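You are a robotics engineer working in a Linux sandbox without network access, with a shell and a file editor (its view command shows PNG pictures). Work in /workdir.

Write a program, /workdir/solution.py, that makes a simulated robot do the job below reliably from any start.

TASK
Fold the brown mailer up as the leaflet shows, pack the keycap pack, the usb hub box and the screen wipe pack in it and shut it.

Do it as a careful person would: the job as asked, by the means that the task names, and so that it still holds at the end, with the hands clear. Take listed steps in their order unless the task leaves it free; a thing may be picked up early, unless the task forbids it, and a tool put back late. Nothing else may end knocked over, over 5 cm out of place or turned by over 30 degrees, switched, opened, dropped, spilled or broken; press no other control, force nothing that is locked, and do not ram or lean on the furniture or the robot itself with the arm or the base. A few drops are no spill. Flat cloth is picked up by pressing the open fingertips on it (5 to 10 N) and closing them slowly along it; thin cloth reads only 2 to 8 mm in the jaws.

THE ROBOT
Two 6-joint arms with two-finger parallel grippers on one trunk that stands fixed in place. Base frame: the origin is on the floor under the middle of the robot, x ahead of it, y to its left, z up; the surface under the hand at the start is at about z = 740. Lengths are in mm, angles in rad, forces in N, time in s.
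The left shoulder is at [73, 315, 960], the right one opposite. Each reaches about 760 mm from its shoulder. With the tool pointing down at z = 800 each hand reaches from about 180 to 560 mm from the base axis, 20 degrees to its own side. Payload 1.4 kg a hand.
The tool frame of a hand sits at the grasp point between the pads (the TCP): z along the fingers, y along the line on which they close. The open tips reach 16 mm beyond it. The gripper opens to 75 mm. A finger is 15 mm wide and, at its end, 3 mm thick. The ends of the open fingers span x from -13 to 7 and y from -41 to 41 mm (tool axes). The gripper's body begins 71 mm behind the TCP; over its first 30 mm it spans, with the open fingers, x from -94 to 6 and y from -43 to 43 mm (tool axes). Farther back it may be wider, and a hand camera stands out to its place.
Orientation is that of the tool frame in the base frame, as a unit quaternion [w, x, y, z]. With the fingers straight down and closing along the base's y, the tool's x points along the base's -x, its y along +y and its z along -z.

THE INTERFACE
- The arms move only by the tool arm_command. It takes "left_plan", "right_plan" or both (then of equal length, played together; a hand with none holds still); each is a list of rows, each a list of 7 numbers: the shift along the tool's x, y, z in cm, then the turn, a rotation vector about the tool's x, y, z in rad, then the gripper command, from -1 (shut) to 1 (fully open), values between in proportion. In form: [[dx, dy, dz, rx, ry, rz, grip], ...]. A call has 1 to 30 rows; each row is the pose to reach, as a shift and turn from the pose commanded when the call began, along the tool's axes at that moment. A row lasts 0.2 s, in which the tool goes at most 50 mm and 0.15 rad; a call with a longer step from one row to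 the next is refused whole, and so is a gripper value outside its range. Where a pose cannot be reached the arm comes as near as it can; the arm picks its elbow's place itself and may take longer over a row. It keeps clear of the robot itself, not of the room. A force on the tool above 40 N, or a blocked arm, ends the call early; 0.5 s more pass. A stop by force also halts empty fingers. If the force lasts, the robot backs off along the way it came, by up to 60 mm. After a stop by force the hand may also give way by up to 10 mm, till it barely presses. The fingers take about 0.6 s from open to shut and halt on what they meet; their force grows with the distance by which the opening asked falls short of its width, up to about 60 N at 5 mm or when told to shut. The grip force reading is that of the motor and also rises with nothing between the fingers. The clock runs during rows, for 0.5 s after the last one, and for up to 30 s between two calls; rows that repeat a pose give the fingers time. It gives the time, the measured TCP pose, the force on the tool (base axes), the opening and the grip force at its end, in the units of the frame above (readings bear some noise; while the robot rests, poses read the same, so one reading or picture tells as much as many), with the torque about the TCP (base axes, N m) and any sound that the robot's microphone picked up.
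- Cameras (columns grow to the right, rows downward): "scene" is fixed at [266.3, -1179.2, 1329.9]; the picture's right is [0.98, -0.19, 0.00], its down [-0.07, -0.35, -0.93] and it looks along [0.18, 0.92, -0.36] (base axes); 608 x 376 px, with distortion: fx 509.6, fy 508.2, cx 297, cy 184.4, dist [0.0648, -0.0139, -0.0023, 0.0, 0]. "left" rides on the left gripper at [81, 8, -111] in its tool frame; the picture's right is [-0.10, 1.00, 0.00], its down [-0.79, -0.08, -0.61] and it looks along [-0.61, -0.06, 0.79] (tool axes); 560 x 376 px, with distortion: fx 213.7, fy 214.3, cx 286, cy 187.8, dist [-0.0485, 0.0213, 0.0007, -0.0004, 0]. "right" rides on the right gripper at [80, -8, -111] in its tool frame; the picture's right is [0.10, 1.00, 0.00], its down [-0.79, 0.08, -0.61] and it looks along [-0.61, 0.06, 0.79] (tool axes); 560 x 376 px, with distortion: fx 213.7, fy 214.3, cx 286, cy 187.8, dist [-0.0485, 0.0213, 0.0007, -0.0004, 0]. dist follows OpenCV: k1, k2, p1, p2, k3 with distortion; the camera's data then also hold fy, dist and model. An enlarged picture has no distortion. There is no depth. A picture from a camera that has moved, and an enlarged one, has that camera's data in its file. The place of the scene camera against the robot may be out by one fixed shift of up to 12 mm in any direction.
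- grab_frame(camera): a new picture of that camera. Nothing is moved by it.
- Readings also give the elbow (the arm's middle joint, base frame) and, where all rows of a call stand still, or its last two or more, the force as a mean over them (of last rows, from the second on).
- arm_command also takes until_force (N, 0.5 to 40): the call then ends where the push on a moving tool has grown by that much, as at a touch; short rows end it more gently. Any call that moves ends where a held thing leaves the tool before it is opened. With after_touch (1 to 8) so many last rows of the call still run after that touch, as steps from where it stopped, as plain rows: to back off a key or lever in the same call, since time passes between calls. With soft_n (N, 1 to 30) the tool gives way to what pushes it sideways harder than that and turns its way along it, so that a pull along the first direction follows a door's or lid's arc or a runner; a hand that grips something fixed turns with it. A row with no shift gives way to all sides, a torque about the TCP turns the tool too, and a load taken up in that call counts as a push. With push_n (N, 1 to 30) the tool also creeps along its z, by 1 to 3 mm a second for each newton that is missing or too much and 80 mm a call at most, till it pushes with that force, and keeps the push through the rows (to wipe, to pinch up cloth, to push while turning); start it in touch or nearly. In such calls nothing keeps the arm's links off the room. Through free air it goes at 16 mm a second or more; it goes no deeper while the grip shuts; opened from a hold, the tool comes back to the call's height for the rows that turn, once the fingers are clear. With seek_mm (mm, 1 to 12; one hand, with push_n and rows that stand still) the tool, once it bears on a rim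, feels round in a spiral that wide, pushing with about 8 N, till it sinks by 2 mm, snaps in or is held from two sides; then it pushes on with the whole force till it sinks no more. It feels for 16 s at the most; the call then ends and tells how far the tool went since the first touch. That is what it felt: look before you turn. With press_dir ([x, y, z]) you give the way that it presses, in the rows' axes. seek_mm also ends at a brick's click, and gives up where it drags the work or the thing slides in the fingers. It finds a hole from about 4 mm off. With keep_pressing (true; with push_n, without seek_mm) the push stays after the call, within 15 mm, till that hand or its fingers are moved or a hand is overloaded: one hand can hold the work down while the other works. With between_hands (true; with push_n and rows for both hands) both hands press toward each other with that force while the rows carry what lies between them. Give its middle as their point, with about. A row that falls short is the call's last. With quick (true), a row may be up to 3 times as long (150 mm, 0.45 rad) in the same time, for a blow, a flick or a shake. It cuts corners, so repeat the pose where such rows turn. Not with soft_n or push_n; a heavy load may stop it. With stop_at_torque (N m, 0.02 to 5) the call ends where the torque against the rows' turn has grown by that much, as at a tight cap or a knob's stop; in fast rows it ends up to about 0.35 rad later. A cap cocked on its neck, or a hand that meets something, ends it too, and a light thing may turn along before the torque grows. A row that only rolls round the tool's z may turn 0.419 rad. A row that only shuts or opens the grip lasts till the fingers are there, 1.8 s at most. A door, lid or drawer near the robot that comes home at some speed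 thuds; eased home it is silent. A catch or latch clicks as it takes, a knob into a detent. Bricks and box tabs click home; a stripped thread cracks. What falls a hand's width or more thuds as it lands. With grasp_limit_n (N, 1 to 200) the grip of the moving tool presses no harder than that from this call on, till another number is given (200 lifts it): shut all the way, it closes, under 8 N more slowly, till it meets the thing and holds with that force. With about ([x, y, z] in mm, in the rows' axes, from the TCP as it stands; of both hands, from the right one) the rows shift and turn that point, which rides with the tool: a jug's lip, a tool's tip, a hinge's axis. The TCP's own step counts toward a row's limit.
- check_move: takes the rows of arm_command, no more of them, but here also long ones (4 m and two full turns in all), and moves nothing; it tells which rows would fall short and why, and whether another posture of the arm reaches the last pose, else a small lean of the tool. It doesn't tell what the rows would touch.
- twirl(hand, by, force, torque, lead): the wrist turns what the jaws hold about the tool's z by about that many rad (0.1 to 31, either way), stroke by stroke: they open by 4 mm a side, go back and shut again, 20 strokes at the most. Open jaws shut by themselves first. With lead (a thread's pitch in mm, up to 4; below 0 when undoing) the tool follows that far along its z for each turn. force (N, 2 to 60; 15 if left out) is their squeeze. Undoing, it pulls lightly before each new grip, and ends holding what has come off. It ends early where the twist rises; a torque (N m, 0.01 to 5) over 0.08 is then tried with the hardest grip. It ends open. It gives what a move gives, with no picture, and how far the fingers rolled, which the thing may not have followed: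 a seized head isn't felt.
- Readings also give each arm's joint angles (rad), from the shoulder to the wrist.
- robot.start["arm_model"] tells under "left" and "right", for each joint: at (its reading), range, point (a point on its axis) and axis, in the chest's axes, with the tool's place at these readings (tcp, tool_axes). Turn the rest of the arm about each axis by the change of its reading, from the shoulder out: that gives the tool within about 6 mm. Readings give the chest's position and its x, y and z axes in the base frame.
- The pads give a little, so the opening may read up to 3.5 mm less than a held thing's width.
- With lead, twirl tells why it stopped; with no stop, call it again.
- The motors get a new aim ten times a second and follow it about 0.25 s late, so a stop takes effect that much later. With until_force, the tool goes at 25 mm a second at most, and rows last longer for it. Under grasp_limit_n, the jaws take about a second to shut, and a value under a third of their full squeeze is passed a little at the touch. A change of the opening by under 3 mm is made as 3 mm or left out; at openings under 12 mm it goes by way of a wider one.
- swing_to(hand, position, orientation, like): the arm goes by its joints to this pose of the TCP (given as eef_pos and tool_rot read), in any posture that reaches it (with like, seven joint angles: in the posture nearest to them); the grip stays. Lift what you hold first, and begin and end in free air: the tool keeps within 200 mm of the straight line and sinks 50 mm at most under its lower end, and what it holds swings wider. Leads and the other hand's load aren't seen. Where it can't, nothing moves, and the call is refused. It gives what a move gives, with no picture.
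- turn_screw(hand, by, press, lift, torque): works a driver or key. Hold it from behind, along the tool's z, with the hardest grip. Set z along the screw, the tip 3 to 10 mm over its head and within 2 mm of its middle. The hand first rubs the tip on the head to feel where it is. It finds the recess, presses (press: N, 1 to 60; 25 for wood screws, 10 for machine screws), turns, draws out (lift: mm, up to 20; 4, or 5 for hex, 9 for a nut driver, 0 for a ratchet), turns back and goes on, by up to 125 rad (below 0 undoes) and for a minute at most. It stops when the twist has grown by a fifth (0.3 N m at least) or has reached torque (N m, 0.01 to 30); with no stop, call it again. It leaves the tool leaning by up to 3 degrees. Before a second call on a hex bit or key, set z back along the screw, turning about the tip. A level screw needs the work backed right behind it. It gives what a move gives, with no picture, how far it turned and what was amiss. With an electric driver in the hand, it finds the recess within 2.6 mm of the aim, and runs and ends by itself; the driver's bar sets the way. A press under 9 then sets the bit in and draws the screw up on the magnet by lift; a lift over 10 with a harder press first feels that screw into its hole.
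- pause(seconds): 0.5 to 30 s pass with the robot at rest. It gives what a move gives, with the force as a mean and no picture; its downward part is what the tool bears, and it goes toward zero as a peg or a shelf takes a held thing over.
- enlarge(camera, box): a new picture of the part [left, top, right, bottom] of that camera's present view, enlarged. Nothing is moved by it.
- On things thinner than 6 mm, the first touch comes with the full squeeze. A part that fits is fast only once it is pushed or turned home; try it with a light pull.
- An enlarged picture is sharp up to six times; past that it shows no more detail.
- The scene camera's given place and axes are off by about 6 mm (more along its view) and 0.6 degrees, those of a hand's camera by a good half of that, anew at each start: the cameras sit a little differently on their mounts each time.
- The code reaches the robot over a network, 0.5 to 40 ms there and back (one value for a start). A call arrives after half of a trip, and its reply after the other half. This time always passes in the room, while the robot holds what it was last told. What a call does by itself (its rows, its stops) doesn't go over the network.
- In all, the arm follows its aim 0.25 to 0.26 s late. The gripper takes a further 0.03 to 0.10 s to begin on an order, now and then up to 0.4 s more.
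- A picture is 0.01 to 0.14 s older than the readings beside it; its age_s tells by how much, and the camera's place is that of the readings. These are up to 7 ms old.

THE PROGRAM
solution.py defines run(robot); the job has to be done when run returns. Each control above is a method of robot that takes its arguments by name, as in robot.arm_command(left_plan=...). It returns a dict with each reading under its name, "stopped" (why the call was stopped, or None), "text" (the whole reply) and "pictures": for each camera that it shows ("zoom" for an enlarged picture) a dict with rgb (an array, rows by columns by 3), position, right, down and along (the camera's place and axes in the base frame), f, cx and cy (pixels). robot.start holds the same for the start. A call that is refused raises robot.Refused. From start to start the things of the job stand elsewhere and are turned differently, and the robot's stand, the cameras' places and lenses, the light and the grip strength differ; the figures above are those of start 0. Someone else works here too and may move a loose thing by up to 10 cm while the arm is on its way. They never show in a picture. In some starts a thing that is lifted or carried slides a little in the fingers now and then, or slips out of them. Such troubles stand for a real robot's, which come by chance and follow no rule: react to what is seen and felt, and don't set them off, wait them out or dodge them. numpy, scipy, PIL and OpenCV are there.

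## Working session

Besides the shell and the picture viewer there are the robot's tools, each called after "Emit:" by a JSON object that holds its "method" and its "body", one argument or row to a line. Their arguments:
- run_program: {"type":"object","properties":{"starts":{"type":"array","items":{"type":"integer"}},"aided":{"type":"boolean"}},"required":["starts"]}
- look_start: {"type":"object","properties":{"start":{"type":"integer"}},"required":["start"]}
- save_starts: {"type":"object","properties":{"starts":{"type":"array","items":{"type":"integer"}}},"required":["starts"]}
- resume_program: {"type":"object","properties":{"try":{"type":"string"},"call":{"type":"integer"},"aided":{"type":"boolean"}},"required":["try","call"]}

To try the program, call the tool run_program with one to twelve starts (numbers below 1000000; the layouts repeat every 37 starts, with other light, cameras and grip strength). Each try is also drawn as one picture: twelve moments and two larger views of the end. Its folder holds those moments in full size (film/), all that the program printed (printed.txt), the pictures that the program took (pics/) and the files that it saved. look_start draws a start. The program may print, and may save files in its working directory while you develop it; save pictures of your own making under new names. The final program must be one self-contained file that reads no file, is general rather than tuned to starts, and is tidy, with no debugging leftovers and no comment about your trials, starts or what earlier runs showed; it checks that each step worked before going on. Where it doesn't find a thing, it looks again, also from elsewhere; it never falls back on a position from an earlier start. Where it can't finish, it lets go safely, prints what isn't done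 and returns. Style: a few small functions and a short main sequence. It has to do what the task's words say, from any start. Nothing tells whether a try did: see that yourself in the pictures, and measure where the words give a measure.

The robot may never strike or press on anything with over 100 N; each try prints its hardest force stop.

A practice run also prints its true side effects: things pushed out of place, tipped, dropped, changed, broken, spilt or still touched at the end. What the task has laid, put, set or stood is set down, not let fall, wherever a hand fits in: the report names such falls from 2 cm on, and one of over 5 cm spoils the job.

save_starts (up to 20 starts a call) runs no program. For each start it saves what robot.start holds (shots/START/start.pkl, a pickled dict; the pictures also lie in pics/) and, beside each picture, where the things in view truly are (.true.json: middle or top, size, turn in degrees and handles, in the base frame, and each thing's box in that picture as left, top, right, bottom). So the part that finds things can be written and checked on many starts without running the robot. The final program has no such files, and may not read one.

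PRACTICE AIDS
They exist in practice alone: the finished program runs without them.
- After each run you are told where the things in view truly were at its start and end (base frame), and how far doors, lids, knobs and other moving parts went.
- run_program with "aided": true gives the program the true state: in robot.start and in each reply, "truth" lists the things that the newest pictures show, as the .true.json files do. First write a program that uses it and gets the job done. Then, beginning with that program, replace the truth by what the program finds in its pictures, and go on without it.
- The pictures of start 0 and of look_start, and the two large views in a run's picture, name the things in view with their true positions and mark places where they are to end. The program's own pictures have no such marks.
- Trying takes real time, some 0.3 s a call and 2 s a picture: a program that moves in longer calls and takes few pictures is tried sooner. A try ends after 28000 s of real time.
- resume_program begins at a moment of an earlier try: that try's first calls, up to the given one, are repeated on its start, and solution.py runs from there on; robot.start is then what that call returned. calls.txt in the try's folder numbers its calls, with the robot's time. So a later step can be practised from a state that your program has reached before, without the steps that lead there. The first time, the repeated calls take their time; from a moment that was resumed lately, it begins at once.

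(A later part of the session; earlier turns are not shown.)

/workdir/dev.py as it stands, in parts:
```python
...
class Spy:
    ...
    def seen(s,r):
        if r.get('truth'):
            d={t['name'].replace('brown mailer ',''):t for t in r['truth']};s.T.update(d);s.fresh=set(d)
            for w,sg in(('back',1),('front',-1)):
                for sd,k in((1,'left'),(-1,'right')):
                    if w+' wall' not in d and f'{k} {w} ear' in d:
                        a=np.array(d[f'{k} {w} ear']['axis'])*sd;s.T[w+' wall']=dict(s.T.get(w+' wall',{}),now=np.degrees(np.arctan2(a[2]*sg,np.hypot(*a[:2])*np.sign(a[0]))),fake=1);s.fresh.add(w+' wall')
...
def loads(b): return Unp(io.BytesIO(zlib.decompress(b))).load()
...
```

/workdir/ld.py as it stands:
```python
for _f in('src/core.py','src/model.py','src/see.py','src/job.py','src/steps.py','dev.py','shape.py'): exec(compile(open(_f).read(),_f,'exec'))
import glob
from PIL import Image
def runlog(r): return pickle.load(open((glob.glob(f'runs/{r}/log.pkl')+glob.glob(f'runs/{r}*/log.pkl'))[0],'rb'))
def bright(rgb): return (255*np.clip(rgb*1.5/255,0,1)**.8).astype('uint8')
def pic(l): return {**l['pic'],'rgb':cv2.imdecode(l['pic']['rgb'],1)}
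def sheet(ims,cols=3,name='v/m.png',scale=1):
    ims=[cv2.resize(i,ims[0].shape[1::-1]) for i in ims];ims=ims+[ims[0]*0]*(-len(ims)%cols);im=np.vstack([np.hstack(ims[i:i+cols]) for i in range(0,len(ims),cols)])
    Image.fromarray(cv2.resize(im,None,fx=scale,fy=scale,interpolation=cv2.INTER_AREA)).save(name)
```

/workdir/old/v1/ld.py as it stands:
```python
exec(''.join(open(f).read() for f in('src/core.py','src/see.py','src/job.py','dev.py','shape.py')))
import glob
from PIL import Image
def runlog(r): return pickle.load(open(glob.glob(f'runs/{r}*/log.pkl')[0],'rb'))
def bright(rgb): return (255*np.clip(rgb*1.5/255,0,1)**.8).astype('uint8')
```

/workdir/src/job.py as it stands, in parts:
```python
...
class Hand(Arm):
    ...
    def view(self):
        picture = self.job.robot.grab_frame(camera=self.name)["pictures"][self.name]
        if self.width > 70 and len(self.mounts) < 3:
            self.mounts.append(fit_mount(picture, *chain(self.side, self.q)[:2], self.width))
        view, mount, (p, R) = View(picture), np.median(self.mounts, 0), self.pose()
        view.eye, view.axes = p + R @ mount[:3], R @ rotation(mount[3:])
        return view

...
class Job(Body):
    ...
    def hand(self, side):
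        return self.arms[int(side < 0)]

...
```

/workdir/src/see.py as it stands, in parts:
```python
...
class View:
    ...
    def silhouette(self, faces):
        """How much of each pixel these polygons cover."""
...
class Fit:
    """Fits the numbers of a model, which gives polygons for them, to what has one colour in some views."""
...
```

```bash
cd /workdir && grep -v "^   \(survey\|search\|look\)" runs/056_start0/out.txt | cut -c1-150; tail -n 8 runs/056_start17/out.txt runs/056_start22/out.txt
```

```text
== 0 find the things call 0 t=0
 locate #3 mailer True [403 88 35] 
  learn left [ -1.6  -3.9   5.    3.8 -42.3   5. ] [0.2 0.2 0.4 2.8 2.7 1.6] 0.98
  learn right [-18.3  11.3  14.3   5.  -77.1  73.9] [0.5 0.8 0.9 4.  3.5 5.5] 0.97
  learn left [-2.  -1.4 -1.3 -1.5  1.7 -3.2] [0.2 0.2 0.3 2.3 1.6 1.6] 0.98
  learn right [-8.6  1.6  4.1 11.2 -3.9 19. ] [0.7 1.  0.5 3.2 3.5 4. ] 0.97
  learn left [-0.5 -0.1 -0.  -1.2  0.3  3.8] [0.2 0.2 0.3 2.5 2.4 1.7] 0.98
  learn right [ 21.6  -9.6  -2.7  11.3  13.9 -83.4] [0.3 0.5 0.4 1.8 2.4 2.8] 0.98
  learn left [-0.9 -0.2 -0.9  2.1  0.2 -1.6] [0.3 0.2 0.2 2.3 2.  1.3] 0.98
  learn right [-5.8  3.5 -1.3 11.1  2.9 15. ] [0.4 0.5 0.5 2.6 2.3 2.3] 0.98
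  learn left [ 0.2  0.7  0.1  0.7  4.6 -2.6] [0.6 0.7 0.7 3.9 5.2 4. ] 0.97
  learn right [-4.   1.8 -1.7  3.9 -5.3 17.7] [0.5 0.6 0.6 3.3 2.8 3.3] 0.98
 look 0 #21 [405 91 36] a=0.90 err[-12.1 0.3 1.2]
 locate #24 screen True [436 -266 -84] err[-14.5  -4.5   1.5]
 locate #24 keycap True [535 464 -82] err[-10.   -2.6   0.8]
 locate #24 usb hu True [428 407 -13] err[-13.1  -2.8   0.5]
 sites [360 91 20] [360 0 0]
== 1 set the packs aside call 24 t=23
   inspect #25 L[2 232 220]e[-1 0 0]w75 R[-191 -304 68]e[-4 3 -2]w75 M[0 0 0]
 locate #26 screen True [444 -270 -87] err[-2.5 -9.3 -3.3]
   inspect #27 R[-186 -312 27]e[-3 2 -5]w75
 locate #28 screen True [443 -269 -87] err[-3.4 -8.3 -3. ]
   take #29 R[-185 -312 20]e[-2 0 -2]w75
   take #30 R[-183 -313 12]e[0 -1 0]w75
   take #31 R[-184 -313 9]e[-1 -1 2]w74
   take #32 R[-181 -314 8]e[3 -2 1]w50 scr[-172 -311 8]60/0
   make_room #33 R[-200 -340 38]e[-1 0 0]w49 scr[-195 -342 41]-27/0
   make_room #34 R[-200 -338 13]e[-2 1 -3]w49 scr[-198 -340 15]-26/1
   make_room #35 R[-200 -340 8]e[-2 0 0]w49 scr[-197 -341 10]-26/1
   release #36 R[-197 -343 10]e[2 -3 2]w70 scr[-197 -341 8]-26/0
   make_room #37 R[-195 -345 134]e[3 -5 6]w70
== 2 set the packs aside call 37 t=42
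== 3 set the packs aside call 37 t=42
== 4 raise the lid call 37 t=42
 look 0 #40 [404 89 36] a=0.83 err[-0.4 -2.1 -0.5]
   slide #41 L[-8 130 53]e[-8 5 -3]w0 R[-3 -123 52]e[-3 2 -4]w0 M[0 2 1]
   slide #42 L[-4 128 12]e[-4 3 -2]w0 R[-2 -124 13]e[-2 1 -1]w0
   slide #43 L[1 121 15]e[1 -4 1]w0
   slide #44 L[-1 128 6]e[-1 3 0]w0 R[3 -124 12]e[3 1 6]w0
   slide #45 L[0 129 5]e[0 4 -1]w0f12 R[2 -126 11]e[2 -1 5]w0f12
   slide #46 L[-1 129 5]e[-1 -4 -1]w0 R[-6 -124 11]e[17 -8 5]w0 M[-3 1 -1]
   slide #47 L[0 138 6]e[0 -3 0]w0 R[-43 -109 10]e[3 -4 4]w0 M[-18 1 -6]
   slide #48 L[0 147 6]e[0 -1 0]w0 R[-69 -93 10]e[0 0 4]w0 M[-34 1 -10]
   slide #49
   slide #50
   slide #51 L[0 143 48]e[0 -4 3]w0 R[-70 -93 49]e[-1 0 0]w0
 look 0 #54 [374 90 25] a=0.85 err[ 3. -0.6 -0.7]
   slide #55 L[-7 127 54]e[-7 2 -2]w0 R[-4 -124 51]e[-4 1 -5]w0 M[-3 1 1]
   slide #56 L[-6 127 13]e[-6 2 -1]w0 R[-3 -125 12]e[-3 0 -2]w0
   slide #57 L[3 121 15]e[3 -4 1]w0 R[-1 -124 13]e[-1 1 -1]w0
   slide #58 L[1 127 6]e[1 2 0]w0f9 R[2 -124 11]e[2 1 5]w0 M[-2 2 1]
   slide #59 L[2 128 5]e[2 3 -1]w0f11 R[2 -124 10]e[2 1 4]w0f12
   slide #60 L[0 128 6]e[2 -3 0]w0 R[-7 -124 10]e[16 -6 4]w0 M[-5 1 -1]
   slide #61 L[-1 130 6]e[1 -2 0]w0 R[-18 -120 10]e[5 -3 4]w0 M[-10 1 -2]
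   slide #62 L[-1 131 5]e[1 -1 -1]w0 R[-20 -120 10]e[2 -2 4]w0 M[-11 0 -2]
   slide #63 L[1 128 47]e[2 -2 1]w0 R[-20 -121 49]e[0 -2 0]w0
 look 0 #66 [362 90 21] a=0.91 err[-1.2 -0.5 -1.2]
   holding #67 L[-8 156 201]e[-1 1 1]w0 R[-3 -39 52]e[-3 1 -4]w0 M[1 1 1]
   holding #68 R[-2 -40 28]e[-2 0 -3]w0
   holding #69 R[-1 -41 15]e[-1 -1 1]w0
   holding #70 R[-2 -43 8]e[-2 -3 2]w0f26
 look l #72 [362 88 21] a=0.98 err[-1.1 -2.4 -1.7]
   lift_back #73 L[192 89 24]e[-3 2 -3]w70 R[-1 -41 8]e[-2 -3 2]w0 M[1 2 2]
   lift_back #74 L[186 85 5]e[0 1 2]w70
   lift_back #76 L[103 84 129]e[1 -1 0]w70 B=53 lw=7 Lid=12
   wait #77 B=54
   lift_back #78 L[175 92 94]e[-1 1 0]w70 B=24 lw=1 Lid=0
 look l #80 [363 90 21] a=0.98 err[ 0.3 -0.5 -1.4] B=24(24)
   fold_back #81 L[169 95 95]e[-2 0 -2]w70 R[-3 -42 8]e[-2 -3 2]w0 M[0 0 1]
   fold_back #82 L[183 92 52]e[-2 2 -2]w70
   fold_back #84 L[19 109 137]e[17 7 3]w71 R[-4 -42 8]e[-2 -2 2]w0 M[-2 1 3] B=79 lw=45 Lid=6 T=-2
   wait #85 L[6 110 131]e[4 9 -3]w70 R[-4 -41 8]e[-2 -2 2]w0 lw=56
   fold_back #86 L[164 102 126]e[1 0 0]w70 B=36 lw=34 Lid=0
 look l #88 [363 86 22] a=0.79 err[ 2.1 -5.8 -2. ] B=42(36) Lid=-8(-0) lw=0(34)
   holding #89 L[-4 156 202]e[-1 -1 2]w0 R[1 -34 57]e[1 1 1]w0 M[-2 6 2]
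== 5 stand the front wall up call 89 t=142
 look 0 #92 [359 88 20] a=0.82 err[-1.9 -3.2 -3.2] B=45(36) Lid=-12(-0) lw=0(34)
   slide #93 L[-5 127 55]e[-5 2 -1]w0 R[-7 -125 51]e[-7 0 -5]w0 M[2 3 3]
   slide #94 L[-5 127 13]e[-5 2 -1]w0 R[-2 -125 12]e[-2 0 -2]w0
   slide #95 L[3 123 15]e[3 -2 1]w0 R[1 -124 14]e[1 1 0]w0
   slide #96 L[-2 127 6]e[-2 2 0]w0 R[1 -124 11]e[1 1 5]w0
   slide #97 L[-1 128 5]e[-1 3 -1]w0f11 R[1 -127 10]e[1 -2 4]w0f12
   slide #98 L[0 119 5]e[-3 15 -1]w0f16 R[-8 -136 9]e[11 10 3]w0 M[3 -4 2]
   slide #99 L[5 95 4]e[-2 14 -2]w0f16 R[-36 -164 9]e[1 0 3]w0 M[7 -27 -2]
   slide #100 L[8 72 4]e[-3 14 -2]w0f17 R[-56 -184 8]e[-1 -1 2]w0 M[10 -47 -5]
   slide #101 L[11 47 4]e[-2 13 -2]w0f19 R[-73 -203 8]e[0 -3 2]w0 M[14 -68 -8]
   slide #102 L[12 47 3]e[-2 13 -3]w0f19 R[-73 -204 8]e[0 -3 2]w0
   slide #103 R[-73 -203 8]e[0 -3 2]w0
   slide #104 L[14 45 45]e[3 -2 2]w0 R[-74 -202 49]e[0 2 1]w0 B=35
 look 0 #107 [374 17 12] a=0.82 err[ 0.8 -3.2 -0.2] B=49(35) Lid=-17(-0) lw=0(34)
   slide #108 L[-6 128 55]e[-6 3 -1]w0 R[-4 -126 53]e[-4 -1 -3]w0 M[-1 3 0]
   slide #109 L[-3 127 14]e[-3 2 0]w0 R[-2 -126 13]e[-2 -1 -1]w0 B=36
   slide #110 L[0 124 14]e[0 -1 0]w0 R[-1 -126 14]e[-1 -1 0]w0
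   slide #111 L[-1 124 6]e[-1 -1 0]w0 R[-1 -125 10]e[-1 0 4]w0
   slide #112 L[0 125 5]e[0 0 -1]w0f10 R[-1 -126 9]e[-1 -1 3]w0f11
   slide #113 L[1 125 5]e[-4 7 -1]w0f10 R[-8 -128 9]e[14 3 3]w0 M[-2 2 0]
   slide #114 L[1 119 5]e[-7 10 -1]w0f13 R[-41 -136 8]e[2 1 2]w0 M[-7 -4 -4]
   slide #115 L[2 118 4]e[-6 9 -2]w0f15 R[-43 -137 8]e[0 0 2]w0
   slide #116 L[2 117 4]e[-6 9 -2]w0f16 R[-43 -137 8]e[0 -1 2]w0
   slide #117 L[6 117 47]e[4 -1 2]w0 R[-42 -137 50]e[1 0 2]w0 B=35
 look 0 #120 [367 9 8] a=0.81 err[-0. -4.2 -0.3] B=52(35) Lid=-20(-0) lw=0(34)
   slide #121 L[-6 129 52]e[-6 4 -4]w0 R[-6 -126 53]e[-6 -1 -3]w0 M[0 4 0]
   slide #122 L[-4 128 13]e[-4 3 -1]w0 R[-3 -126 14]e[-3 -1 0]w0
   slide #123 L[1 124 15]e[1 -1 1]w0 R[2 -124 14]e[2 1 0]w0 B=36
   slide #124 L[-2 125 6]e[-2 0 0]w0 R[1 -124 10]e[1 1 4]w0
   slide #125 L[-1 126 5]e[-1 1 -1]w0f12 R[1 -125 9]e[1 0 3]w0f13
   slide #126 L[-1 124 5]e[-9 8 -1]w0f12 R[-13 -130 8]e[13 2 2]w0 M[-2 2 -1]
   slide #127 L[0 122 5]e[-8 7 -1]w0f14 R[-23 -133 8]e[3 -1 2]w0 M[-4 0 -2]
   slide #128 L[1 122 4]e[-8 6 -2]w0f14 R[-24 -133 8]e[2 -1 2]w0
   slide #129 L[4 121 46]e[4 -1 2]w0 R[-22 -133 50]e[1 0 2]w0
 look 0 #132 [364 6 5] a=0.83 err[ 0.1 -3. -0.3] B=49(36) Lid=-15(-0) lw=0(34)
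   slide #133 L[-7 128 53]e[-7 3 -3]w0 R[-6 -128 53]e[-6 -3 -3]w0 M[0 3 0]
   slide #134 L[-4 127 13]e[-4 2 -1]w0 R[-4 -127 12]e[-4 -2 -2]w0
   slide #135 L[1 124 14]e[1 -1 0]w0 R[1 -125 15]e[1 0 1]w0
   slide #136 L[-2 126 6]e[-2 1 0]w0 R[1 -125 9]e[1 0 3]w0
   slide #137 L[-3 126 5]e[-3 1 -1]w0f15 R[1 -126 9]e[1 -1 3]w0f14
   slide #138 L[-2 126 5]e[-9 7 -1]w0f12 R[-4 -127 8]e[12 3 2]w0
   slide #139 L[-1 125 5]e[-9 7 -1]w0f13 R[-11 -130 8]e[4 1 2]w0 M[-1 2 -1]
   slide #140 L[-1 124 4]e[-8 6 -2]w0f15 R[-13 -130 8]e[3 0 2]w0 M[-2 1 -1]
   slide #141 L[2 125 47]e[3 0 2]w0 R[-12 -132 50]e[1 -1 2]w0
== FAIL Trouble('the mailer does not slide') ['run:1268', 'stand_front:934', 'place_mailer:704']
==> runs/056_start17/out.txt <==
 locate #26 keycap True [249 219 18] err[ 0.8 -3.8 -1.7]
   inspect #27 L[63 343 32]e[-6 5 0]w75 R[-77 -138 219]e[0 2 -1]w75
 locate #28 keycap True [249 220 18] err[ 0.9 -2.9 -1.4]
   take #29 L[65 339 21]e[-4 1 -1]w75 R[-77 -139 219]e[0 2 -1]w75
   take #30 L[70 339 12]e[0 1 0]w75
! 31 left hand out of reach, approached as far as the arm can: row 1 (row 1: the arm would meet the robot's body; short by 6.0 mm and 0.0 rad)
   take #31 L[71 340 12]e[1 1 5]w75 R[-77 -138 219]e[0 2 -1]w75
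== FAIL Trouble('a move fell short') ['run:1268', 'make_room:794', 'take:755', 'follow:577', 'follow:256', 'go:245', 'play:275']

==> runs/056_start22/out.txt <==
   release #36 R[238 -215 8]e[1 0 0]w70 scr[231 -221 8]39/0
   make_room #37 R[243 -209 132]e[6 5 4]w70
== 2 set the packs aside call 37 t=40
   inspect #38 L[-178 156 65]e[-11 0 -5]w75 R[236 -213 129]e[0 2 1]w70
 locate #39 keycap True [302 189 -5] err[-1.4 -5.5  0.8]
! 40 left hand out of reach, approached as far as the arm can: row 2 (row 2: the arm would meet the robot's body; short by 5.0 mm and 0.0 rad)
   inspect #40 L[-176 146 32]e[-5 2 0]w75
== FAIL Trouble('a move fell short') ['run:1268', 'make_room:794', 'take:753', '<genexpr>:753', 'inspect:726', 'travel:574', 'travel:251', 'go:245', 'play:275']
```

```bash
cd /workdir
cat >> ld.py <<'EOF'
def getview(l):
    b=loads(l['state']);h=b.hand(1 if l['cam']=='left' else -1);b.robot=types.SimpleNamespace(grab_frame=lambda camera:{'pictures':{camera:pic(l)}});return h.view(),b,h
def resid(v,faces,colour='brown'):
    f=Fit([v],colour,None,[0],[1]);s=v.silhouette(faces);seen=f.seen[0];k=f.known[0]
    im=np.stack([seen,.5*(seen+s),s],2)*.6+.4*((seen+s)>0)[...,None]*abs(seen-s)[...,None]*np.stack([seen,0*s,s],2)
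    im=np.where(k[...,None]>0,im,.2+.1*s[...,None]);return np.uint8(im*255)
EOF
cat > t5.py <<'EOF'
from ld import *
for r in('056_start0','056_start17','056_start22'):
    L=runlog(r);b=loads(L['marks']['1']['state'])
    for h in b.arms: print(r,h.name,'\n',np.array(h.mounts)*np.repeat([1,1000],3),h.terms[:6],h.terms[24:34])
EOF
python3 t5.py; grep learn runs/056_start17/out.txt runs/056_start22/out.txt | cut -c26-90
```

```text
056_start0 left 
 [[  81.1    6.  -114.  -493.8 -543.2 1598.9]
 [  81.     6.6 -114.  -491.5 -545.5 1601.3]
 [  80.9    6.8 -114.  -489.6 -545.6 1602.9]] [ -4.3   1.5  -6.6 -35.8  32.1  -2.8] [-20.5  -6.4  -2.9  -1.4 -17.8  -1.9   0.   -1.3  -0.6  -2.5]
056_start0 right 
 [[  81.4   -6.8 -108.3 -535.2 -476.4 1414.5]
 [  81.5   -6.5 -108.3 -534.5 -478.1 1416.1]
 [  81.4   -6.8 -108.4 -535.2 -476.2 1415. ]] [ -3.4 -11.4  -5.7 -38.3   0.7 -52.5] [-24.1   0.6  -5.8   6.2 -24.1  -2.8   0.4  -0.7   0.7  -4.8]
056_start17 left 
 [[  82.8    7.6 -113.1 -503.6 -542.8 1603.2]
 [  82.7    7.9 -113.2 -501.5 -543.6 1604.5]
 [  82.6    7.9 -113.4 -500.2 -542.1 1604.4]] [-7.1  2.1 -6.6 11.  -8.  -0.3] [  6.4   9.8  -4.1  -0.4 -15.3  -1.8  -0.1  -1.4  -0.1  -2.6]
056_start17 right 
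 [[  78.2  -11.9 -108.4 -536.  -480.4 1417.4]
 [  78.2  -12.6 -108.2 -539.  -477.7 1414.9]
 [  78.2  -12.5 -108.5 -538.6 -477.1 1415.9]] [  3.5   0.   -2.5 -22.9 -16.9 -11.1] [ -9.3   8.9  -3.1   7.3 -20.2  -2.5  -0.1  -0.9   2.5  -5.5]
056_start22 left 
 [[  83.2    7.6 -107.6 -491.9 -546.6 1601.1]
 [  83.3    7.4 -107.6 -493.5 -546.2 1600.4]
 [  83.4    7.1 -107.5 -495.5 -545.8 1600.1]] [ 13.2   1.9  -7.3 -23.6   0.4 -14.2] [-17.3  10.3  -3.1   0.6 -20.3  -1.8   0.   -1.4  -1.4  -2.5]
056_start22 right 
 [[  80.4   -9.4 -113.1 -534.1 -480.8 1408.3]
 [  80.5   -9.6 -113.1 -535.4 -480.4 1407.4]
 [  80.3   -9.9 -113.2 -536.3 -477.8 1406.5]] [ 25.7  -3.6  -6.9  11.1 -32.   19.1] [ -0.4  11.5  -6.    5.6 -24.9  -2.5  -0.   -0.6  -0.1  -5.1]
  learn left [ -3.3   4.5   1.9 -15.1  16.3  -7.8] [0.4 0.7 0.6 3
  learn right [  4.5   6.2  -0.3 -11.1 -42.   35.1] [0.3 0.3 0.6 
  learn left [-3.1  1.6  1.5 -1.1  5.8 -9.5] [0.6 0.9 0.5 3.1 3.8
  learn right [-6.   3.1  1.6 11.3 -3.6 25.8] [0.2 0.2 0.3 2.1 2.
  learn left [-1.  -1.8 -1.2 -0.1  2.7  1.4] [0.4 0.4 0.6 2.4 3.2
  learn right [  2.   -4.8  -0.7  -2.6  11.3 -87.9] [0.3 0.3 0.2 
  learn left [-0.1 -1.   0.3 -4.2 -0.  -0.3] [0.4 0.6 0.6 3.6 3.3
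  learn right [-2.4  0.9 -0.7  8.5  9.2 14.4] [0.2 0.2 0.2 2.  1.
  learn left [-3.   0.4 -1.2  2.4  5.7 -5.4] [0.3 0.4 0.4 2.8 2.7
  learn right [-3.4  2.3 -1.5  3.5 10.1 -6.3] [0.6 0.4 0.4 3.8 3.
  learn left [  0.5   9.6   7.9 -17.3 -21.7  26.6] [0.4 0.5 0.5 3
  learn right [ -0.6   7.   -3.  -39.3 -23.1  20.7] [0.3 0.3 0.4 
  learn left [  0.3  -0.2   1.  -10.6  -2.2   7.1] [0.6 0.8 0.6 3
  learn right [-4.3  4.5  0.4 13.8  7.4 30.2] [0.3 0.2 0.3 2.  1.
  learn left [-0.8 -1.6 -1.2  2.7 -0.5  2. ] [0.4 0.4 0.3 2.2 2.4
  learn right [  5.5  -5.2   0.1  18.8  11.6 -81.2] [0.2 0.2 0.3 
  learn left [-0.9 -0.7 -1.4 -0.1  3.8 -0.7] [0.3 0.3 0.5 2.4 2.3
  learn right [-4.3  1.5 -1.1  5.2 10.3 16. ] [0.2 0.2 0.2 2.1 1.
  learn left [ 0.6  0.4 -0.9  3.5 -4.9 -0.8] [0.3 0.4 0.5 2.8 2.6
  learn right [-6.7  2.9  0.3  6.7  8.4  2.1] [0.6 0.6 0.5 3.2 5.
```

```bash
cd /workdir && ls && wc -l src/*.py && cat mk.sh
```

```text
c1.py
c2.py
c3.py
c4.py
c5.py
ctl0.py
dev.py
dry.py
ds.py
fisher.py
go.sh
lay.py
ld.py
lib0.py
mk.sh
mont.py
o.py
o.sh
old
opt.py
p1.py
p2.py
pics
runs
shape.py
shots
solution.py
src
start0
summ.py
t1.py
t2.py
t3.py
t4.py
t5.py
t6.py
t7.py
t8.py
t9.py
v
vis0.py
x.py
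x0.py
x1.py
x2.py
x3.py
x4.py
x5.py
x6.py
x7.py
x8.py
xa.py
  277 src/core.py
  269 src/job.py
   99 src/model.py
  159 src/see.py
  354 src/steps.py
 1158 total
# sh mk.sh 'FIRST,LAST=..' [RUN MARK]
cat src/core.py src/model.py src/see.py src/job.py src/steps.py dev.py > solution.py
if [ -f "$1" ]; then cat $1; else echo "$1"; fi >> solution.py
if [ -n "$2" ]; then python3 -c "
import pickle,base64,glob,sys
f=glob.glob('runs/$2/log.pkl')[0];d=pickle.load(open(f,'rb'))['marks']['$3'];print(f,d['n'],file=sys.stderr)
print('FIRST=$3;STATE=',base64.b64encode(pickle.dumps(d)))" >> solution.py; fi
python3 -c "import ast;ast.parse(open('solution.py').read())"
```

```bash
cd /workdir && cat src/core.py
```

```text
"""Folds a roll-end mailer, packs three things in it and shuts it."""
import copy
import re
from contextlib import contextmanager

import cv2
import numpy as np
from scipy.ndimage import map_coordinates
from scipy.optimize import least_squares
from scipy.spatial.transform import Rotation

TABLE = 740.0
CARD = 3.0
LEFT, RIGHT = 1, -1


class Trouble(Exception):
    """A step could not be done."""


# ---------------------------------------------------------------- geometry

def sin(degrees):
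    return np.sin(np.radians(degrees))


def cos(degrees):
    return np.cos(np.radians(degrees))


def rotation(vector):
    return cv2.Rodrigues(np.array(vector, float))[0]


def rotvec(matrix):
    return Rotation.from_matrix(matrix).as_rotvec()


def about_z(degrees):
    return rotation([0, 0, np.radians(degrees)])


def unit(v):
    return v / np.linalg.norm(v, axis=-1, keepdims=True)


# -------------------------------------------------------------------- arms

LINKS = np.array([[20, 0, 0], [0, 0, 264], [245, 0, 60], [74, 0, 0], [0, 0, 0], [166.3, 0, -44]])
JOINT_AXES = (2, 1, 1, 1, 2, 0)
LOWER = np.array([-2.58, -1.535, -1.535, -1.535, -1.535, -2.059])
UPPER = np.array([2.58, 2.059, 1.483, 1.535, 1.535, 2.059])
FLANGE = np.array([[0, 0, 1.0], [0, 1, 0], [-1, 0, 0]])
STIFFNESS = np.array([80, 80, 80, 10, 10, 10.0])  # N m / rad
FRICTION = np.array([7.7, 11.5, 18, 21, 18, 15]) / 1000  # rad by which a joint trails its command
LOAD_FRICTION = np.array([0, 2, 0, 7, 0, 0]) / 1000  # and for each N m that it bears
SAG = np.array([0, 4, 1, 1, 0, 0]) / 1000
TIP = 16.0
TRUNK = 130.0  # how far the robot's own platform reaches ahead
# Mean and spread (mm, mrad) of the terms by which a hand differs from its readings, as in error_terms.
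ERROR_PRIOR = np.array([
    (-2, 8), (0, 8), (-7, 4), (0, 35), (12, 30), (0, 35),  # joint zeros
    (-3, .2), (-1.6, .5), (-.5, .2), (-2.7, 1.4), (-2.2, 1.7), (-2.8, 2.7),  # backlash
    (-1.3, 1), (0, 1.3), (6.7, 1), (3.2, 1), (0, 1), (-.6, 1),  # joint scales
    (1.5, .3), (0, .3), (6.4, 1.5), (6.7, 1.8), (1.7, .1), (1.7, .1),  # bending and play under weight
    (0, 12), (-1, 10), (-2.7, 2), (0, 3), (-15.5, 7),  # seat of the shoulder
    (-1.8, .3), (0, .3), (-1.4, .5), (0, 2.5), (-2, 1),  # seat of the hand
    (-2.5, .1), (-2.7, .1), (-.8, .1)])  # link lengths


def chain(side, q):
    """The tool's place and axes, and each joint's place and axis."""
    p, R, points, axes = np.array([60, 300.0 * side, 960]), np.eye(3), [], []
    for angle, axis, link in zip(q, JOINT_AXES, LINKS):
        points.append(p)
        axes.append(R[:, axis])
        R = R @ rotation(np.eye(3)[axis] * angle)
        p = p + R @ link
    return p, R @ FLANGE, np.array(points), np.array(axes)


def solve_joints(side, p, R):
    """Joint angles for a tool pose; the arm is left stretched where it cannot reach."""
    wrist = p - 166.3 * R[:, 2] - 44 * R[:, 0] - [60, 300 * side, 960]
    pan = np.arctan2(wrist[1], wrist[0])
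    M = rotation([0, 0, -pan]) @ R @ FLANGE.T
    pitch = np.pi / 2 - np.arctan2(M[0, 0], -M[2, 0])
    r, z = np.hypot(*wrist[:2]) - 20 - 74 * np.cos(pitch), wrist[2] + 74 * np.sin(pitch)
    upper, fore = np.linalg.norm(LINKS[1:3], axis=1)
    span = np.clip(np.hypot(r, z), 20, upper + fore - .1)
    shoulder = np.arctan2(r, z) - np.arccos((upper ** 2 + span ** 2 - fore ** 2) / (2 * upper * span))
    elbow = np.arctan2(245, -60) - np.arccos((upper ** 2 + fore ** 2 - span ** 2) / (2 * upper * fore))
    return np.array([pan, shoulder, elbow, pitch - shoulder - elbow,
                     np.arcsin(np.clip(M[1, 0], -1, 1)), np.arctan2(-M[1, 2], M[1, 1])])


def joint_room(q):
    """How far the posture is from a joint's limit or a stretched elbow."""
    return min((q - LOWER).min(), (UPPER - q).min(), q[2] + 1.1)


def statics(side, q):
    """The tool's Jacobian, and the torque of the arm's own weight at each joint."""
    p, R, P, axes = chain(side, q)
    centres = [*(P[1:4] + P[2:5]) / 2, P[4] + 20 * R[:, 2], P[4] + 75 * R[:, 2]]
    weight = np.zeros(6)
    for n, (centre, mass) in enumerate(zip(centres, (1.47, .98, .47, .4, .55)), 2):
        arm = centre - P[:n]
        weight[:n] += mass * 9.81e-3 * (arm[:, 0] * axes[:n, 1] - arm[:, 1] * axes[:n, 0])
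    return np.vstack([np.cross(axes, p - P).T, axes.T]), weight


def error_terms(side, q, drive):
    """Shift and turn of the true hand for one unit of each term of ERROR_PRIOR."""
    p, R, P, _ = chain(side, q)
    J, weight = statics(side, q)
    J, one, none = J / 1000, np.eye(3), np.zeros((3, 3))
    return np.hstack([
        J, J * drive, J * q, (J * weight)[:, 1:5], (J * np.tanh(weight / .05))[:, 3:5],
        np.vstack([one, none]), np.vstack([np.cross(one, p - P[0]).T, one])[:, :2] / 1000,
        np.vstack([R, none]), np.vstack([none, R])[:, :2] / 1000,
        np.vstack([unit(P[2:5] - P[1:4]).T, none])])


class Aim:
    """Where a hand is to be: the middle of its fingertips, its axes, its opening, its push, and how far up that acts."""

    def __init__(self, tip, axes, width=0.0, push=(0, 0, 0), up=0):
        self.tip, self.axes, self.width, self.push, self.up = np.array(tip, float), axes, width, np.array(push, float), up

    def but(self, shift=(0, 0, 0), width=None, push=(0, 0, 0), up=0):
        return Aim(self.tip + shift, self.axes, self.width if width is None else width, push, up)

    def toward(self, other, share):
        turn = rotation(rotvec(other.axes @ self.axes.T) * share)
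        return Aim(self.tip + (other.tip - self.tip) * share, turn @ self.axes,
                   self.width + (other.width - self.width) * share, self.push + (other.push - self.push) * share,
                   max(self.up, other.up))

    def camera(self):
        return self.tip + self.axes @ (90, 0, -138)

    def rows_to(self, other, step):
        turn = np.linalg.norm(rotvec(other.axes @ self.axes.T))
        return int(np.ceil(max(1, np.linalg.norm(other.tip - self.tip) / step, turn / (.1 if step < 15 else .2))))


class Arm:
    """One arm: what it was told, where it truly is, and how to command it past its friction."""

    def __init__(self, side, reading):
        self.side, self.name = side, "left" if side == LEFT else "right"
        self.terms, self.load = ERROR_PRIOR[:, 0].copy(), None
        self.certainty = np.diag(ERROR_PRIOR[:, 1] ** -2.0)
        self.read(reading)
        self.restart(self.q)

    def read(self, reading):
        w, x, y, z = reading[self.name + "_tool_rot"]
        axes = Rotation.from_quat([x, y, z, w]).as_matrix()
        self.q = solve_joints(self.side, np.array(reading[self.name + "_eef_pos"]), axes)
        self.width = reading[self.name + "_width"]

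    def restart(self, command):
        self.command, self.sent, self.wanted, self.drive = command, command, self.q, np.zeros(6)
        self.aim, self.trim = Aim(self.tip(), self.pose()[1], self.width), np.zeros(3)

    def present_terms(self):
        drive = np.clip((self.command - self.q) / (FRICTION + [0, .018, 0, .004, 0, 0]), -1, 1)
        return error_terms(self.side, self.q, drive)

    def pose(self):
        p, R = chain(self.side, self.q)[:2]
        error = self.present_terms() @ self.terms
        return p + error[:3], rotation(error[3:]) @ R

    def tip(self):
        p, R = self.pose()
        return p + TIP * R[:, 2]

    def learn(self, miss, covariance, centre):
        """Improves the error terms from a shift and turn about `centre` by which the hand was seen to be off."""
        terms = self.present_terms()
        terms[:3] += np.cross(terms[3:].T, centre - self.pose()[0]).T
        weighted = terms.T @ np.linalg.inv(covariance + np.diag([.6] * 3 + [.0025] * 3) ** 2)
        self.certainty = self.certainty + weighted @ terms
        self.terms = self.terms + np.linalg.solve(self.certainty, weighted @ miss)

    def joints(self, aim, drive=0):
        p = aim.tip - TIP * aim.axes[:, 2]
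        q = solve_joints(self.side, p, aim.axes)
        for _ in range(2):
            error = error_terms(self.side, q, drive) @ self.terms
            q = solve_joints(self.side, p - error[:3], rotation(-error[3:]) @ aim.axes)
        return q

    def reaches(self, *aims):
        return all(aim.camera()[0] > TRUNK + 30 and joint_room(self.joints(aim)) > .08 for aim in aims)

    def advance(self, aim):
        """Takes the next aim of a path and gives the joint angles and the opening to command for it."""
        q = self.joints(aim.but(self.trim))
        self.drive = np.clip(self.drive + (q - self.wanted) / .003, -1, 1)
        J, weight = statics(self.side, q)
        lead = FRICTION + LOAD_FRICTION * abs(weight) - self.terms[6:12] / 1000
        load = np.r_[aim.push, np.cross(aim.push, aim.up * aim.axes[:, 2])]
        command = q + self.drive * lead - SAG + J.T @ load / 1000 / STIFFNESS
        self.aim, self.wanted, self.command = aim, q, np.clip(command, LOWER + .01, UPPER - .01)
        return self.command, aim.width

    def rows(self, commands):
        """The rows for these joint angles and openings, from the pose that was sent last."""
        p0, R0 = chain(self.side, self.sent)[:2]
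        rows = []
        for self.sent, width in commands:
            p, R = chain(self.side, self.sent)[:2]
            grip = min(width / 37.5 - 1, 1) if width > 6 else -1
            rows.append([float(v) for v in (*R0.T @ (p - p0) / 10, *rotvec(R0.T @ R), grip)])
        return rows


class Body:
    """Both arms."""

    def __init__(self, robot, arms):
        self.robot, self.arms = robot, arms

    def take(self, reply):
        for arm in self.arms:
            arm.read(reply)
        return reply

    def wait(self, seconds):
        self.take(self.robot.pause(seconds=seconds))

    def go(self, ways, step=8, **options):
        """Leads each arm through its aims in straight lines, at `step` mm a row; gives the replies' text."""
        paths = {arm: [arm.aim] for arm in ways}
        for aims in zip(*ways.values()):
            count = max(path[-1].rows_to(aim, step) for path, aim in zip(paths.values(), aims))
            for (arm, path), aim in zip(paths.items(), aims):
                if joint_room(arm.joints(aim)) < -.05:
                    raise Trouble(f"the {arm.name} arm does not reach")
                path += [path[-1].toward(aim, k / count) for k in range(1, count + 1)]
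        return self.play({arm: [arm.advance(aim) for aim in path[1:]] for arm, path in paths.items()}, options)

    def travel(self, ways):
        """A quick move through free air."""
        for arm in ways:
            arm.trim = np.zeros(3)
        self.go(ways, 30)

    def follow(self, ways, step=6, most=12):
        """Like go, but after each aim makes up for what the hands fell short by, up to `most` mm."""
        for aims in zip(*ways.values()):
            self.go({arm: [aim] for arm, aim in zip(ways, aims)}, step)
            for arm in ways:
                arm.trim = np.clip(arm.trim + .7 * (arm.aim.tip - arm.tip()), np.negative(most), most)

    def play(self, commands, options):
        """Sends the commands. A stop for card that slid off a finger is no reason not to go on."""
        text, done, count = "", 0, max(map(len, commands.values()))
        while done < count:
            plans = {arm.name + "_plan": arm.rows(commands.get(arm, [(arm.command, arm.aim.width)] * count)[done:done + 30])
                     for arm in self.arms if arm in commands or arm.sent is not arm.command}
            reply = self.take(self.robot.arm_command(quick=True, **plans, **options))
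            text += reply["text"]
            if not reply["stopped"] and "out of reach" not in reply["text"]:
                done += 30
                continue
            for arm in self.arms:
                arm.sent = arm.q
            slid = re.search(r"row (\d+).*left the tool", reply["stopped"] or "")
            if not slid or text.count("left the tool") > 8 or any(arm.load for arm in commands):
                raise Trouble(reply["stopped"] or "a move fell short")
            done += int(slid[1]) - 1
        return text
```

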